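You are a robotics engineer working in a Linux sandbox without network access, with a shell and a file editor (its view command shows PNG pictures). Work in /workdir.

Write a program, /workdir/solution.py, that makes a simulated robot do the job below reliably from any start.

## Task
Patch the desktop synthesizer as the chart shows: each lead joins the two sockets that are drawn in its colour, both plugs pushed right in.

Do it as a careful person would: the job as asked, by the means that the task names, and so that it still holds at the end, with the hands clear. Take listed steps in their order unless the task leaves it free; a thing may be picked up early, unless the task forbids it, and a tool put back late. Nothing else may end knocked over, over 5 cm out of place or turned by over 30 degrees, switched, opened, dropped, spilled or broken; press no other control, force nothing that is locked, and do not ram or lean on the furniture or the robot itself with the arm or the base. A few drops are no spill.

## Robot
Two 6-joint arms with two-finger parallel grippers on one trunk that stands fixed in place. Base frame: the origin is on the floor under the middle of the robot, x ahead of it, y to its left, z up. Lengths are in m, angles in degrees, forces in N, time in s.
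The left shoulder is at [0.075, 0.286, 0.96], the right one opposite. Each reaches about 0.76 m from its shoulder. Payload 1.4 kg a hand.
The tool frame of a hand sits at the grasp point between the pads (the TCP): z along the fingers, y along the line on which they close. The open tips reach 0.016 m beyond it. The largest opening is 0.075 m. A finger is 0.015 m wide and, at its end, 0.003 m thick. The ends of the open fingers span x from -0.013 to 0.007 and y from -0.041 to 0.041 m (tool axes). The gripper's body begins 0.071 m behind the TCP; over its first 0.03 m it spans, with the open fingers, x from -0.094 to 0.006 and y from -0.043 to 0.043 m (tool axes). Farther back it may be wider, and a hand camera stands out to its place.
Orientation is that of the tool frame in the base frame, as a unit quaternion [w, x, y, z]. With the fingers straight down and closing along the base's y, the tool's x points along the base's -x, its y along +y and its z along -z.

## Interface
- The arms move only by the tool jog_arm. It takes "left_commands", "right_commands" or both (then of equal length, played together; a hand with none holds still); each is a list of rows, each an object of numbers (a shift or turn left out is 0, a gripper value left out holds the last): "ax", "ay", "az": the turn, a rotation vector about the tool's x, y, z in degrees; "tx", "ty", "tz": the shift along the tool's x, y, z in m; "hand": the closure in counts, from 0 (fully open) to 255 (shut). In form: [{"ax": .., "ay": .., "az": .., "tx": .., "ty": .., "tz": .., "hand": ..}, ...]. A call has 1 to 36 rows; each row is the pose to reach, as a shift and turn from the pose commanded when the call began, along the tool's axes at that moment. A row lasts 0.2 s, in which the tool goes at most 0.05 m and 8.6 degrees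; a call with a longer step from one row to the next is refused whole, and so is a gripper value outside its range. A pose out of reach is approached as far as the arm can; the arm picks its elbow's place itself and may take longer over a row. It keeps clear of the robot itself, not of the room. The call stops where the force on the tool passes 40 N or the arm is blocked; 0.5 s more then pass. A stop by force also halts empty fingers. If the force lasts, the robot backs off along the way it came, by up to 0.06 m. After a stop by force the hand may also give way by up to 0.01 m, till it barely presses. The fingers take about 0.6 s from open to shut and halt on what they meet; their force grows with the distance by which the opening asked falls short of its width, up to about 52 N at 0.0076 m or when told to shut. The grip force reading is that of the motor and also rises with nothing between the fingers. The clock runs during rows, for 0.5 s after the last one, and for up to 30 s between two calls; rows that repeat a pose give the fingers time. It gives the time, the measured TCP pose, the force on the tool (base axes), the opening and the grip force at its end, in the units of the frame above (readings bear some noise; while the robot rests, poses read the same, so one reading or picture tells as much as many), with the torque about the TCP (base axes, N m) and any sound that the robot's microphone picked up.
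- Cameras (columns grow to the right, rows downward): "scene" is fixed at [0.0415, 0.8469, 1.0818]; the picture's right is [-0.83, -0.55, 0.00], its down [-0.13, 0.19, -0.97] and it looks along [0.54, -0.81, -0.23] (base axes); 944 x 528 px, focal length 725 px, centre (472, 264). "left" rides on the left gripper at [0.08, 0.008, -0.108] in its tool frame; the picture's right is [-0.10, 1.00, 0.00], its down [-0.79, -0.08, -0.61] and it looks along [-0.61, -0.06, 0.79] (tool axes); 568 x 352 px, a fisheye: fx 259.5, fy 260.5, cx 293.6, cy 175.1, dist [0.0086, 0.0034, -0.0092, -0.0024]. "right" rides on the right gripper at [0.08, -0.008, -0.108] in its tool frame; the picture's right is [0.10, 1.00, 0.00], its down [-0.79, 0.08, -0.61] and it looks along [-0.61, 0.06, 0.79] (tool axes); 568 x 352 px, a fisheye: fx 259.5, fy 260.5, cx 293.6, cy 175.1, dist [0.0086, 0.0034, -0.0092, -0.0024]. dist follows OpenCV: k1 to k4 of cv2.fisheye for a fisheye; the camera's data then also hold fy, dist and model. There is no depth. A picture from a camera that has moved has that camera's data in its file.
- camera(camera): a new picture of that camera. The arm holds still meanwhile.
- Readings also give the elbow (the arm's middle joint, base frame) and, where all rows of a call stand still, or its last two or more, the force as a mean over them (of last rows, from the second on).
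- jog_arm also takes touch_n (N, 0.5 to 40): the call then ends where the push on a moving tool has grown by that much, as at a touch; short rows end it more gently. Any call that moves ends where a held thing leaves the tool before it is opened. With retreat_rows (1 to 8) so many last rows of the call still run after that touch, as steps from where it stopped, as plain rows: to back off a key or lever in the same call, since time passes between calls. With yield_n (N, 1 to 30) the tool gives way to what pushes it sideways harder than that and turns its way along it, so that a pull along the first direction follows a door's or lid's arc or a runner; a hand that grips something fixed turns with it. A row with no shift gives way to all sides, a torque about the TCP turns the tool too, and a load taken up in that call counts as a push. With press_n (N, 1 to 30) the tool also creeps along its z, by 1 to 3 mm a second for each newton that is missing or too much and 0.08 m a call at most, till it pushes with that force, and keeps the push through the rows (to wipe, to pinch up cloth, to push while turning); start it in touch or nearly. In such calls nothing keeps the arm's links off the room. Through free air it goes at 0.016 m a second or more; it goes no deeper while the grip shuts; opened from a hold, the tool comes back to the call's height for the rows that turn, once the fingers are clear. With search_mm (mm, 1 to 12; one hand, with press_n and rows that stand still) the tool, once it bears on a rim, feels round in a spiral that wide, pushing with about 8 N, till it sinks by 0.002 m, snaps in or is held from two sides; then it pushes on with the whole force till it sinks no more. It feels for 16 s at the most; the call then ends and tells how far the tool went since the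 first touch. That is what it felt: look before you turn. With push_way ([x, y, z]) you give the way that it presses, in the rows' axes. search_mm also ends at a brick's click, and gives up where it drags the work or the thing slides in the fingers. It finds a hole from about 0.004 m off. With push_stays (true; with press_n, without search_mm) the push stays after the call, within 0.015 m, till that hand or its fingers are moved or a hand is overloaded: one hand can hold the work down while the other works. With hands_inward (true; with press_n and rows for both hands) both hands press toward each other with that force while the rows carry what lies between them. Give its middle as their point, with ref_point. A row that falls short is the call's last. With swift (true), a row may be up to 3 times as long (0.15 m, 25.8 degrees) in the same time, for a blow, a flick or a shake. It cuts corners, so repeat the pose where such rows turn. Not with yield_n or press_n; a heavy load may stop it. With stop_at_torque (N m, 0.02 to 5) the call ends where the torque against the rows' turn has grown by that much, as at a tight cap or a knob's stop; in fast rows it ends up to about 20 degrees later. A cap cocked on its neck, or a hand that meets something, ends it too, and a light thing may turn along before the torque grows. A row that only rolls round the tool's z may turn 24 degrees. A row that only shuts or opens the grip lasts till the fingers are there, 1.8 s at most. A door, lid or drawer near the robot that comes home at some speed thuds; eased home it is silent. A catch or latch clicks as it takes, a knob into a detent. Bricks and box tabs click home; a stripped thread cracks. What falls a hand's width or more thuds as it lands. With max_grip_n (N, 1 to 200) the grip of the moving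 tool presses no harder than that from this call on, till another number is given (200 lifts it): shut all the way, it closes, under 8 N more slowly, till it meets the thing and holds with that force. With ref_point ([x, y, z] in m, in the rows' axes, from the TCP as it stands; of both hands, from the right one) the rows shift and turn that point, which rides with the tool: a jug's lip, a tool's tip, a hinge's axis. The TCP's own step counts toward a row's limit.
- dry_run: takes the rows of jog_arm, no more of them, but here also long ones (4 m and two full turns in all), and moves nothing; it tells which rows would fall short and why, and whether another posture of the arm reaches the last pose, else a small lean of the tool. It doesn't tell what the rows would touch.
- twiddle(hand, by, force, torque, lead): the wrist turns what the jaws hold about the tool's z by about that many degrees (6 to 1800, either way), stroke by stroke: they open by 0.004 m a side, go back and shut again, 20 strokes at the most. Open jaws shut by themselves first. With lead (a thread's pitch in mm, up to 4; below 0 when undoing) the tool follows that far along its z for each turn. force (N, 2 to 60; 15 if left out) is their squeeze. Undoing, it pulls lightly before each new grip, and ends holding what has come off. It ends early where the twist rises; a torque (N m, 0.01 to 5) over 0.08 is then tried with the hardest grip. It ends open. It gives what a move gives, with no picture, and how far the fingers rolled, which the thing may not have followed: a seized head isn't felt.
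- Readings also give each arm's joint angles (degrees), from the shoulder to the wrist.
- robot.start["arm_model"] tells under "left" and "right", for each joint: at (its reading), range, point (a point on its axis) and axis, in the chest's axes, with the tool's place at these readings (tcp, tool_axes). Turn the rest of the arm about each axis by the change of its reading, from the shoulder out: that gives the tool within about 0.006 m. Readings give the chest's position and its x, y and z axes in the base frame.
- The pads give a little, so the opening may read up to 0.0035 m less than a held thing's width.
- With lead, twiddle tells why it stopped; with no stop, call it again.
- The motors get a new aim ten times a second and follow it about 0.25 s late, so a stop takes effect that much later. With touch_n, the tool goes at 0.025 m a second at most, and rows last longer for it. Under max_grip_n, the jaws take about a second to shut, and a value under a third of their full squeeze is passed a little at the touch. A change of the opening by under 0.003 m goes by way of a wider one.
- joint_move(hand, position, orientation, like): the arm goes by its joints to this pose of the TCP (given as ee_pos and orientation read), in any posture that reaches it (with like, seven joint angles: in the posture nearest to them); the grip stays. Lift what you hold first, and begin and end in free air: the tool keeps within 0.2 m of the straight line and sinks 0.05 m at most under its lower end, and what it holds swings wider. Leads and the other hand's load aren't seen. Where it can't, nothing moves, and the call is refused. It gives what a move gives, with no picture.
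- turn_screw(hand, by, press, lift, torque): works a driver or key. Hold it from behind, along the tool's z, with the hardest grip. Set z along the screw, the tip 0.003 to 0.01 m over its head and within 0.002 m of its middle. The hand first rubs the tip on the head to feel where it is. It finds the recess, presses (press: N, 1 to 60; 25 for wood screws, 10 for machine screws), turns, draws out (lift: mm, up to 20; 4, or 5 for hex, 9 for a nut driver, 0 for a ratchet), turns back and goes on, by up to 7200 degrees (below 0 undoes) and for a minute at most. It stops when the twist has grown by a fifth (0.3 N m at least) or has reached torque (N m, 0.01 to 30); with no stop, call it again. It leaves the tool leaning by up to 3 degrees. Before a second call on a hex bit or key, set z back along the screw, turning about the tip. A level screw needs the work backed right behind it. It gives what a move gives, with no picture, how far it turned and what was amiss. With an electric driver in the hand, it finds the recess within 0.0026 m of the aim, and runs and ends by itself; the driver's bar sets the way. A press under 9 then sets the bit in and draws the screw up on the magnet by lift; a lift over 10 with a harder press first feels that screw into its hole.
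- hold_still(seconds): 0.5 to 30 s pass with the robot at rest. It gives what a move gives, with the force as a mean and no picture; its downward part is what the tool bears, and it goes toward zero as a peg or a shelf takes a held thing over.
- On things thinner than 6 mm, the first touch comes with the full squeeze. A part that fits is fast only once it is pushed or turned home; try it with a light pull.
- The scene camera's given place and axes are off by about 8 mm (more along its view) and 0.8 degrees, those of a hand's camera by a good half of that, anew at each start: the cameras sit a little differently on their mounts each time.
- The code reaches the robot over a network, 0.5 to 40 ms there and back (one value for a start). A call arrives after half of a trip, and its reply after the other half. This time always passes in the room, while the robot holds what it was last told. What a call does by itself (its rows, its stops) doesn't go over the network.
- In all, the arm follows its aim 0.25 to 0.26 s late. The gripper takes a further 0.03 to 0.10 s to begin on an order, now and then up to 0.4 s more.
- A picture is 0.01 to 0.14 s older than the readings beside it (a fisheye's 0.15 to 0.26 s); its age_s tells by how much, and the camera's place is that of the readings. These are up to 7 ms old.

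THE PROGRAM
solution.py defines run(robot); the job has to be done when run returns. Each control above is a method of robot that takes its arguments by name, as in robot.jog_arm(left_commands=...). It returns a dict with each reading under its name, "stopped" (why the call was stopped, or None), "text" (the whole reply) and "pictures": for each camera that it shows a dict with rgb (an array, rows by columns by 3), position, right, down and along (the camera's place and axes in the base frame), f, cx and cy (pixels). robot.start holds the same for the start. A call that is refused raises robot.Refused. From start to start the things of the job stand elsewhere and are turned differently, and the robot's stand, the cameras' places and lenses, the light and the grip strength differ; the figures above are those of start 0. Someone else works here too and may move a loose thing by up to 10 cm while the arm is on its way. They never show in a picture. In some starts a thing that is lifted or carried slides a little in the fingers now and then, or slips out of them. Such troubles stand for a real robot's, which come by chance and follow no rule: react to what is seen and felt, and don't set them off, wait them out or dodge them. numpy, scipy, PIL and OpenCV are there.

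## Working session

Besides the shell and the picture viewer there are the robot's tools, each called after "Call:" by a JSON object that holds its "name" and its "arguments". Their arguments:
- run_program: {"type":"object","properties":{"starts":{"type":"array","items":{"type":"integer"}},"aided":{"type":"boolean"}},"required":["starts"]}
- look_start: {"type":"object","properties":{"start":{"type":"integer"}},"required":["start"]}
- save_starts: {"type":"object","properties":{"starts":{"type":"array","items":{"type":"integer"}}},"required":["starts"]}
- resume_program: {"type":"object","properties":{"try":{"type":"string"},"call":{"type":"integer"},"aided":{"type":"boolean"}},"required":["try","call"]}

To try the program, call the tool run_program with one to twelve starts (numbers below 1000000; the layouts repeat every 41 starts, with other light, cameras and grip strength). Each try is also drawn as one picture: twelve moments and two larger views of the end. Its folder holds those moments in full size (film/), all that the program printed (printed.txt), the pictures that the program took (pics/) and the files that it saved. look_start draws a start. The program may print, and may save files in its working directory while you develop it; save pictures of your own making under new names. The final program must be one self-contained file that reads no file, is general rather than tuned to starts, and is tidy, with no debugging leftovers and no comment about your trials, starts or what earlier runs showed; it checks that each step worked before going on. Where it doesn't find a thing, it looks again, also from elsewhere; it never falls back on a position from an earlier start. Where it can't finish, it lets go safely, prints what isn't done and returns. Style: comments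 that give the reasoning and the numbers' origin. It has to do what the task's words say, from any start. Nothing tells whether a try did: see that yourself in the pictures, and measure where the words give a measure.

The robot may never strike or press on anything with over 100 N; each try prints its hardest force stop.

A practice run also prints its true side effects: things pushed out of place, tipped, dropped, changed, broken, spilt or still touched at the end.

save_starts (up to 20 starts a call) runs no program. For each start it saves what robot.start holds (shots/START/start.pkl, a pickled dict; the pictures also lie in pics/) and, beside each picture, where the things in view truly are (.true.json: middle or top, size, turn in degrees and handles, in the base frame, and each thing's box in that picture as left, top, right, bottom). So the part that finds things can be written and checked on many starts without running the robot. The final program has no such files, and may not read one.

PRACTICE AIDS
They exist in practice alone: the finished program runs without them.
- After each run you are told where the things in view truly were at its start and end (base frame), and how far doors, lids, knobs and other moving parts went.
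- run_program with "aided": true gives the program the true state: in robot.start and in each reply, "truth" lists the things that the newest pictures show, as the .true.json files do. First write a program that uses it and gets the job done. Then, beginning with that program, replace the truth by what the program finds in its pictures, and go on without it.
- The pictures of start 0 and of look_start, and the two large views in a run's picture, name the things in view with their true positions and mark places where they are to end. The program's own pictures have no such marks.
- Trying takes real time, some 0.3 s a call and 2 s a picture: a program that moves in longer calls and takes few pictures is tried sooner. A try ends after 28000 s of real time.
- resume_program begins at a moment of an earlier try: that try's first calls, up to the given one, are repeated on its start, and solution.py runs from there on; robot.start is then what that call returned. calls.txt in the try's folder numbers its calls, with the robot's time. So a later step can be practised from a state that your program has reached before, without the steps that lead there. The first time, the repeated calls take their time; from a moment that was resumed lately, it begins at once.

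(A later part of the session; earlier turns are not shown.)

```bash
cd /workdir; cat src/e_pin.py src/d_sight.py
```

```text
# ---------------------------------------------------------------- a plug on its way into a socket

FINGERTIP = np.array([0.007, 0.0, 0.016])      # its corner on the camera's side, tool frame
PUSH = 20.0                                    # N; a plug that stands upright snaps in at less


def note(*words):
    print(*words)


class Pin:
    """The held plug's pin over socket k. Its tip's place is reckoned from the socket's mouth, in
    the panel's axes.

    Seen from the tip, the arm yields 5 to 9 mm for each newton. So a force is made by adding to
    the command what that force bends the joints; the hand then keeps its attitude."""

    def __init__(self, arm, panel, k, held):
        self.arm, self.panel, self.k, self.tip = arm, panel, k, held_tip(held)
        self.J = np.kron(np.eye(2), panel.R.T) @ arm.jacobian(self.tip)
        # The way from which each joint comes. Those of shoulder and wrist that swing the tip
        # sideways come from opposite sides, so that the run-up stays near the socket.
        self.way = np.where(self.shift(-UP) < 0, -1, 1)
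        self.way[4] = -self.way[0] * np.sign(self.J[:3, 0] @ self.J[:3, 4])
        p, R = arm.pose()
        self.over = arm.joints_for(p - panel.R @ self.place(), R, 0, arm.q)
        if self.over is None:
            raise Trouble("socket %d is out of reach" % k)
        self.over = self.over + self.way * PLAY      # the command that puts the tip on the mouth

    def shift(self, by, turned=(0, 0, 0)):
        return np.linalg.solve(self.J, np.r_[by, turned])

    def press(self, force, wobble=0.0, rows=2):
        """Additions to a command that press down with this force, circled by a sideways one."""
        circle = [heading(i * np.pi / 4) * min(1, i / 3, (rows - 1 - i) / 3) for i in range(rows)]
        return (wobble * np.array(circle) - UP * force) @ self.J[:3] / STIFFNESS

    def place(self):
        p, R = self.arm.pose()
        return self.panel.local(p + R @ self.tip) - SOCKETS[self.k]

    def where(self):
        self.view = self.arm.picture()
        self.view.on_panel = self.arm.register(self.view, self.panel)
        if not 0.008 < self.arm.opening < 0.013:
            raise Trouble("the plug has left the fingers")
        return self.place()

    def hover(self, place, gain):
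        """Brings the tip to a place just over the panel. The joints stick and slip by several
        millimetres, but after the same run-up they stop within 1 mm of the same place."""
        goal, lift, back = self.over + self.shift(place), self.shift(UP * 0.014), self.way * PLAY
        self.arm.play([self.arm.q + 1.5 * lift] * 2 + [goal + a * lift - b * back for a, b in (
            (1, 0), (1, 4), (1, 4), (1, 2), (1, 0), (0.66, 0), (0.33, 0), (0, 0), (0, 0))])
        at = self.where()
        self.over = self.over + gain * self.shift(place - at)
        return at

    def land(self, height, wobble):
        start, down = self.arm.aim, self.shift(-UP * max(height, 0))
        forces = [self.press(0, 0, 1), self.press(2, 0, 1), self.press(4), self.press(5, wobble, 20 if wobble else 1)]
        self.arm.play([start + down / 2, *(start + down + np.vstack(forces))], pressing=True)
        return self.where()

    def measure(self):
        """The camera tells the way to the tip better than how far off it is; a touch on the flat
        between the rows of sockets tells that."""
        at = self.land(self.hover(np.array([0, 0.014 if self.k > 7 else -0.014, 0.008]), 1)[2], 0)
        if abs(at[2]) > 0.006:
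            raise Trouble("the pin does not meet the panel where it should")
        p, R = self.arm.pose()
        sight = p + R @ self.tip - self.view.C
        sight = sight * at[2] / sight[2]
        self.tip, self.over = self.tip - sight @ R, self.over + self.shift(sight @ self.panel.R)
        note("      touch", (at * 1e3).round(1), "tip", (self.tip * 1e3).round(1))

    def find_hole(self):
        """Sets the tip down where the hole most likely is, until it drops in. With a wobble, the
        socket's funnel takes it from 2.4 mm off; each miss rules that much out."""
        places = ground_grid(np.zeros(3), 0.012, 0.0005)
        chance = (1 + ((places[..., :2] / [0.002, 0.003]) ** 2).sum(-1)) ** -2
        for _ in range(12):
            goal = places.reshape(-1, 3)[cv2.GaussianBlur(chance, (0, 0), 3).argmax()]
            at = self.hover(goal + UP * 0.0035, 0.6)
            note("      hover", (at * 1e3).round(1), "goal", (goal * 1e3).round(1))
            if np.linalg.norm(flat(at - goal)) < 0.0022:
                at = self.land(at[2], 2)
                note("      landed", (at * 1e3).round(1))
                if at[2] < -0.0025:
                    return
                chance *= np.where(np.linalg.norm(flat(places - at), axis=-1) < 0.0024, 0.1, 1)
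        raise Trouble("the pin does not find socket %d" % self.k)

    def grip_higher(self, by):
        """Leaves the plug standing in the socket and takes it farther up."""
        arm = self.arm
        p, R = arm.pose()
        arm.grip(0.017)
        arm.move((p + UP * by, R), free=False)
        arm.grip(0)
        self.tip = (p + R @ self.tip - arm.pose()[0]) @ arm.pose()[1]

    def push_home(self):
        """The pin drops in by half its length; the rest takes a push, and a plug that stands
        within some 7 degrees of upright. So the hand tries several leans until it snaps in."""
        arm, upright = self.arm, self.arm.pose()[1]
        for lean in np.array([0, 0, -6, 6, -12, 12, 0]) * DEG:
            turned = turn_of(upright @ turn([0, -lean, 0]) @ arm.pose()[1].T) @ self.panel.R
            home = arm.q + self.shift(-UP * (PIN + self.place()[2]), turned)
            for forces in ((self.press(7), self.press(10), self.press(13, 1, 8)), (self.press(16), self.press(PUSH, 1.5, 12))):
                arm.play(home + np.vstack(forces), pressing=True)
                snapped = "snap" in arm.heard
                if snapped:
                    break
            note("      pushed", round(lean / DEG), snapped, arm.force)
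            # Under load the links bend more than the readings tell, so it is eased for a look.
            arm.play([arm.q + self.press(2)[0]] * 3, pressing=True)
            at = self.where()
            fingers = at[2] + (arm.pose()[1] @ (FINGERTIP - self.tip))[2]
            note("      depth", (at * 1e3).round(1), "fingers %.1f" % (fingers * 1e3))
            if at[2] < (0.002 if snapped else 0.0008) - PIN:
                return
            if fingers < 0.002:
                self.grip_higher(PIN + at[2] + 0.004)
        raise Trouble("the plug does not go home in socket %d" % self.k)


# ---------------------------------------------------------------- colours, the chart, plugs

# Hues of the five plastics once the grey table is taken as white. They scatter by about 4
# degrees; wood and the orange things on the table lie near 22, between red and yellow.
HUES = {"red": 2, "yellow": 48, "green": 129, "blue": 224, "purple": 265}


def table_white(views, panel):
    """The camera's colour for grey: that of the table just before and beside the case."""
    grid = panel.world(ground_grid(-UP * CASE_HEIGHT, 0.24, 0.005)).reshape(-1, 3)
    grid = grid[(np.abs(panel.gap(grid) - 0.04) < 0.02) & (panel.local(grid)[:, 1] < 0)]
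    seen = np.vstack([sample(v.rgb.astype(np.float32), v.pixel(grid), 0) for v in views])
    seen = seen[seen.sum(1) > 0.6 * np.percentile(seen.sum(1), 90)]
    return np.median(seen, 0)


def chroma(view, colour):
    """Each pixel's colourfulness as a complex number; this plastic's hue lies along the real axis."""
    rgb = cv2.GaussianBlur(view.rgb.astype(np.float32), (0, 0), 0.6) / view.white.astype(np.float32)
    r, g, b = np.moveaxis(rgb, -1, 0)
    return ((r - (g + b) / 2) + 0.866j * (g - b)) / (rgb.max(-1) + 0.1) * np.exp(-1j * HUES[colour] * DEG)


def coverage(view, colour):
    """For each pixel, how surely (0 to 1) it shows this plastic. The plastics' saturation is
    0.35 to 0.65, that of the cream panel under 0.15."""
    c = chroma(view, colour)
    near_hue = np.clip((17 * DEG + 0.015 / (np.abs(c) + 0.01) - np.abs(np.angle(c))) / (8 * DEG), 0, 1)
    return (np.clip((c.real - 0.12) / 0.24, 0, 1) * near_hue).astype(np.float32)


def thick_places(cover, least):
    """Coloured spots at least `least` px in radius that stand free: (places, radii), widest first."""
    depth = cv2.distanceTransform((cover > 0.45).astype(np.uint8), cv2.DIST_L2, 5)
    depth = cv2.GaussianBlur(depth, (0, 0), 0.8)
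    rows, columns = np.nonzero((depth >= least) & (depth >= cv2.dilate(depth, np.ones((9, 9)))))
    places, radii = np.stack([columns, rows], 1).astype(float), depth[rows, columns]
    free = [np.mean(around(cover, at, 2 * r + 3)) < 0.4 for at, r in zip(places, radii)]
    order = [i for i in np.argsort(-radii) if free[i]][:60]
    return places[order], radii[order]


def around(image, at, radius):
    angles = np.arange(24) * np.pi / 12
    return sample(image, at + radius * np.stack([np.cos(angles), np.sin(angles)], 1), 0)


def chart_link(view, colour, near):
    """A colour's two discs on the chart: one on the dark stripe, one lower down on the light
    paper, and a line between them, within 0.35 m of `near`. Returns their pixels, or None."""
    tint = chroma(view, colour).real.astype(np.float32)
    places, radii = thick_places(coverage(view, colour), 1.8)
    close = np.linalg.norm(np.cross(view.ray(places), near - view.C), axis=1) < 0.35
    places, radii = places[close], radii[close]
    rings = [np.median(around(view.grey, at, 2 * r + 3)) for at, r in zip(places, radii)]
    ground = np.array(rings) / view.white.mean()      # the paper is about as light as the table
    rise = view.ray(places)[:, 2]
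    best = (0, None)
    for i, j in itertools.permutations(range(len(places)), 2):
        size, length = min(radii[i], radii[j]), np.linalg.norm(places[i] - places[j])
        if (ground[j] > max(0.7, 1.5 * ground[i]) and rise[i] > rise[j] and 4 < length / size < 35
                and max(radii[i], radii[j]) < 1.7 * size):
            way = np.linspace(places[i], places[j], 30)
            across = unit(places[j] - places[i])[::-1] * [1, -1]
            line = np.max([sample(tint, way + k * across, 0) for k in (-1, 0, 1)], 0)
            aside = np.max([sample(tint, way + k * (size + 4) * across, 0) for k in (-1, 1)], 0)
            stands_out = np.mean(line - aside > 0.06)
            if stands_out > 0.7 and size * stands_out > best[0]:
                best = (size * stands_out, places[[i, j]])
    return best[1]


def read_chart(view, panel):
    """Which sockets each colour joins: {colour: (output, input)}, or None if not legible.

    The discs lie on the chart's grid of two rows by eight. Every way of numbering them is
    tried; the right one fits a square-angled grid whose dark stripe ends beside the outer
    columns."""
    links = [chart_link(view, colour, panel.world([0, 0.25, 0.08])) for colour in HUES]
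    if any(link is None for link in links):
        return None
    pixels = np.array(links).transpose(1, 0, 2)
    rays = view.ray(pixels)
    ahead = unit(rays.sum((0, 1)))
    right = unit(np.cross(ahead, UP))
    axes = np.array([right, np.cross(ahead, right), ahead])
    seen = rays @ axes.T
    seen = seen[..., :2] / seen[..., 2:]
    rank = np.argsort(np.argsort(seen[..., 0]))
    # The stripe ends 0.62 columns beyond the outer sockets: points on both sides of both ends.
    ends = np.array([[[(3.5 + s * (4.12 + d), row, 1) for row in np.linspace(-0.3, 0.3, 7)]
                      for d in (-0.17, 0.13)] for s in (-1, 1)])
    best = (0.3, None)
    for outputs, inputs in itertools.product(itertools.combinations(range(8), 5), repeat=2):
        columns = np.array([np.array(outputs)[rank[0]], np.array(inputs)[rank[1]]])
        grid = np.stack([columns, np.repeat([[0], [1]], 5, 1), np.ones((2, 5))], -1).reshape(-1, 3)
        H = cv2.findHomography(grid[:, :2], seen.reshape(-1, 2))[0]
        if H is None:
            continue
        H = axes.T @ H
        miss = np.abs(view.pixel(view.C + grid @ H.T) - pixels.reshape(-1, 2)).max()
        if miss < 3 and abs(unit(H[:, 0]) @ unit(H[:, 1])) < 0.3:
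            tone = np.median(sample(view.log, view.pixel(view.C + ends @ H.T)), -1)
            step = np.nansum(tone[:, 1] - tone[:, 0])
            if step > best[0]:
                best = (step, columns)
    if best[1] is None:
        return None
    return {colour: (int(back), 8 + int(front)) for colour, (back, front) in zip(HUES, best[1].T)}


# A plug along its axis, from the middle of its 52 mm: the pin's tip, the front of the 11 mm
# body, and the end of the 10 mm taper from which the cable leaves.
TIP, FRONT, TAIL, RADIUS = 0.026, 0.012, -0.026, 0.0055
PIN = TIP - FRONT


def plug_pattern():
    """Test points just inside and outside a plug's outline: (along the axis, across it, toward
    the front rim's far side; in m) and their weights, + where it is coloured, - where not."""
    rows = []
    for s in (-1, 1):
        for along in range(-14, 11, 4):
            rows += [(along, 4.2 * s, 0, 1), (along, 6.9 * s, 0, -1)]
        rows += [(10.5, 3 * s, 4.4, 3), (13.5, 3 * s, 4.4, -3), (18, 3 * s, 4.4, -1.5), (23, 2 * s, 0, -1),
                 (5, 1.5 * s, 0, 1), (-8, 1.5 * s, 0, 1), (-20, 2.6 * s, 0, 1), (-21, 5.6 * s, 0, -1),
                 (-26, 4.4 * s, 0, -1), (-27, 0.3 * s, 0, 1.5), (-32, 4.8 * s, 0, -1)]
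    rows = np.array(rows, float)
    return rows[:, :3] * 1e-3, rows[:, 3] / rows[rows[:, 3] > 0, 3].sum()


PLUG_POINTS, PLUG_WEIGHTS = plug_pattern()


def fine_outline():
    """Pairs of test points astride those parts of a plug's outline that tell its length, and that
    also show between the fingers; their weights, and which of them belong to the pin."""
    rows = []
    for s in (-1, 1):
        rows += [(11.9, s * 5.3 * np.sin(a), 5.3 * np.cos(a), 0.8, 0, 1.5) for a in (0.2, 0.5, 0.8)]
        rows += [(-16 - d, s * (4.2 - 0.19 * d), 0, 0, s * 0.55, 1) for d in (2, 4, 6, 7.5, 8.5)]
        rows += [(-15.7, s * 4.9, -1.5, -1, 0, 1), (-25.3, s * 2.3, -0.8, -1.2, 0, 3), (-28, s * 1.6, 0, 0, s * 0.55, 1)]
        rows += [(d, s * 1.75, 0, 0, s * 0.7, 0.6) for d in (19, 22)] + [(26.4, s * 0.5, 0, 1, 0, 1.5)]
    rows = np.array(rows, float)
    points, step = rows[:, :3] * 1e-3, np.c_[rows[:, 3:5], 0 * rows[:, 0]] * 1e-3
    return np.vstack([points - step, points + step]), rows[:, 5] / rows[:, 5].sum(), rows[:, 0] > 12


OUTLINE, OUTLINE_WEIGHTS, ON_PIN = fine_outline()


def outline_points(view, pattern, centres, axes):
    """Where a pattern's test points lie for plugs at these poses."""
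    sight = unit(centres - view.C)
    across = unit(np.cross(axes, sight))
    rim = np.cross(across, axes) * -np.sign((axes * sight).sum(-1, keepdims=True))
    return centres[:, None] + pattern @ np.stack([axes, across, rim], 1)


def plug_match(view, cover, centres, axes):
    """How well plugs at these poses fit the coloured area: 1 for a perfect fit."""
    return sample(cover, view.pixel(outline_points(view, PLUG_POINTS, centres, axes)), 0) @ PLUG_WEIGHTS


def darkness_image(views):
    """Every plastic is dark in at least one of red, green and blue. Of several views from the
    same hand, the brightest shows what it holds against the clearest ground."""
    image = np.max([(v.rgb / v.white).min(-1) for v in views], 0)
    return cv2.GaussianBlur(image.astype(np.float32), (0, 0), 0.5)


def outline_match(view, image, centres, axes):
    """The mean step in brightness across the outline; the shiny pin's may go either way."""
    inner, outer = np.split(sample(image, view.pixel(outline_points(view, OUTLINE, centres, axes)), 0), 2, axis=1)
    return np.where(ON_PIN, np.abs(outer - inner), outer - inner) @ OUTLINE_WEIGHTS


def climb(score, x, steps, rounds=7):
    """Pattern search for the maximum of a function that scores many rows of parameters at once."""
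    offsets = np.array(list(itertools.product((-1, 0, 1), repeat=len(x))))
    for _ in range(rounds):
        for _ in range(4):
            values = score(x + offsets * steps)
            x = x + offsets[values.argmax()] * steps
            if values.max() <= values[len(values) // 2]:
                break
        steps = np.multiply(steps, 0.6)
    return x, float(values.max())


class Plug:
    """A plug that lies somewhere: its middle, the way its pin points, and how well it matched."""

    def __init__(self, centre, axis, score):
        self.centre, self.axis, self.score = centre, axis, score


def find_plugs(view, panel, colour, standing=()):
    """The plugs of a colour that lie on the table or on the panel, best first. `standing`
    names sockets in which a plug of this colour stands, to be passed over."""
    cover = coverage(view, colour)
    for k in standing:
        foot, top = view.pixel(panel.world(SOCKETS[k] + [0 * UP, UP * 0.04]))
        width = 0.02 * view.f[0] / np.linalg.norm(panel.world(SOCKETS[k]) - view.C)
        cv2.line(cover, tuple(foot.astype(int)), tuple(top.astype(int)), 0, int(width) + 1)
    found = []
    for uv, radius in zip(*thick_places(cover, 1.6)):
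        level = panel.centre[2] if panel.gap(view.on_level(uv, panel.centre[2] + RADIUS)) < 0 else panel.table
        at = view.on_level(uv, level + RADIUS)
        distance = np.linalg.norm(at - view.C)
        if (distance > 0.6 or not 0.0028 < radius * distance / view.f[0] < 0.008
                or any(np.linalg.norm(at - plug.centre) < 0.022 for plug in found)):
            continue
        sight = view.ray(uv) / -view.ray(uv)[2]

        def poses(x):
            # The cable may hold a plug's rear up; the plug then rests on its pin's tip.
            ahead, dip = x[:, 2], np.abs(x[:, 3])
            axes = np.stack([np.cos(ahead) * np.cos(dip), np.sin(ahead) * np.cos(dip), -np.sin(dip)], 1)
            rise = np.maximum(FRONT * np.sin(dip), TIP * np.sin(dip) - 0.004)
            return at + x[:, :2] @ np.eye(3)[:2] - rise[:, None] * sight, axes

        def score(x):
            return plug_match(view, cover, *poses(x)) - 0.15 * np.abs(x[:, 3])

        tries = np.array([(*(heading(a)[:2] * s), a, 0) for a in np.arange(36) * 10 * DEG
                          for s in np.arange(-0.008, 0.0121, 0.002)])
        x, value = climb(score, tries[score(tries).argmax()], [0.001, 0.001, 4 * DEG, 8 * DEG])
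        if value > 0.53:
            if distance < 0.22:       # so near, the outline's length tells the dip
                image = darkness_image([view])

                def fine(x):
                    return outline_match(view, image, *poses(x)) + 0.5 * plug_match(view, cover, *poses(x))

                tries = np.array([(*(x[:2] + heading(x[2])[:2] * s), x[2], dip)
                                  for s in np.arange(-0.006, 0.0061, 0.0005) for dip in np.arange(0, 46, 3) * DEG])
                x, _ = climb(fine, tries[fine(tries).argmax()], [0.0004, 0.0004, 2 * DEG, 2 * DEG], 4)
            centres, axes = poses(x[None])
            found.append(Plug(centres[0], axes[0], value))
    return sorted(found, key=lambda plug: -plug.score)


def held_axis(held):
    """A held plug is (x, y, z) of its middle in the tool frame, its angle from the tool's z
    toward x, and its skew toward y."""
    angle, skew = held[..., 3], held[..., 4]
    return np.stack([np.sin(angle) * np.cos(skew), np.sin(skew), np.cos(angle) * np.cos(skew)], -1)


def held_tip(held):
    return held[..., :3] + TIP * held_axis(held)


def find_held_plug(views, guess, spread):
    """The plug between the fingers, and how well it matches. In their shadow its colour is lost,
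    so its outline is used. The camera looks along the gap between the pads: the distance shows
    only in the plug's width and the angle in its length, hence the pull toward the guess."""
    image, (p, R) = darkness_image(views), views[-1].hand
    sight = unit(guess[:3] - (views[-1].C - p) @ R)
    axes = np.array([np.cross([0, 1, 0], sight), [0, 1, 0], sight])

    def pose(x):
        return guess + np.c_[x[:, :3] @ axes, x[:, 3:]]

    def match(held):
        return outline_match(views[-1], image, p + held[:, :3] @ R.T, held_axis(held) @ R.T)

    def score(x):
        return match(pose(x)) - 0.004 * (((pose(x) - guess) / spread) ** 2).sum(1)

    tries = np.array(list(itertools.product(np.arange(-15, 16) * 0.0007, np.arange(-2, 3) * 0.0005,
                                            np.arange(-2, 3) * 0.005, np.arange(-20, 21, 4) * DEG,
                                            np.arange(-1, 2) * 2.5 * DEG)))
    starts = tries[np.argsort(-score(tries))[:200:25]]
    x, _ = max((climb(score, x, [0.0004, 0.0003, 0.002, 2 * DEG, 1 * DEG], 4) for x in starts), key=lambda r: r[1])
    return pose(x[None])[0], float(match(pose(x[None]))[0])


class TableMap:
    """What the hand cameras last saw on the table's level: bare table, a lead, or something else."""
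    CELL, BARE, OTHER = 0.005, len(HUES), len(HUES) + 1

    def __init__(self, panel):
        self.points = ground_grid(np.array([0.45, 0.15, panel.table]), 0.6, self.CELL)
        self.label = np.full(self.points.shape[:2], self.OTHER)

    def update(self, view, panel):
        uv, way = view.pixel(self.points), view.C - self.points
        behind_case = panel.gap(self.points + way * CASE_HEIGHT / way[..., 2:]) < 0.008
        seen = view.shows(self.points) & (unit(way)[..., 2] > 0.45) & ~behind_case
        rgb = cv2.GaussianBlur(view.rgb.astype(np.float32), (0, 0), 1.5) / view.white.astype(np.float32)
        rgb = sample(rgb, uv, 0)
        # The floor is brown, and darker than the table even where that lies in the arm's shadow.
        bare = (rgb.mean(-1) > 0.45) & (np.ptp(rgb, axis=-1) < 0.17 * rgb.max(-1))
        label = np.where(bare, self.BARE, self.OTHER)
        for i, colour in enumerate(HUES):
            lead = cv2.dilate((coverage(view, colour) > 0.4).astype(np.float32), np.ones((7, 7)))
            label[sample(lead, uv, 0) > 0] = i
        self.label[seen] = label[seen]

    def room(self, panel, colour):
        """A function: how far points lie from the table's edge, the case and all other leads."""
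        free = (self.label == self.BARE) | (self.label == list(HUES).index(colour))
        taken = cv2.morphologyEx((self.label == self.OTHER).astype(np.uint8), cv2.MORPH_OPEN, np.ones((3, 3)))
        free |= (self.label == self.OTHER) & (taken == 0)       # specks of shadow or glare
        local = panel.local(self.points)
        chart = (local[..., 1] > CASE[1]) & (np.abs(local[..., 0]) < 0.26)
        free &= (panel.gap(self.points) > 0) & ~chart
        distance = cv2.distanceTransform(free.astype(np.uint8), cv2.DIST_L2, 5) * self.CELL
        return lambda points: sample(distance, (points - self.points[0, 0])[..., :2] / self.CELL, 0)
```

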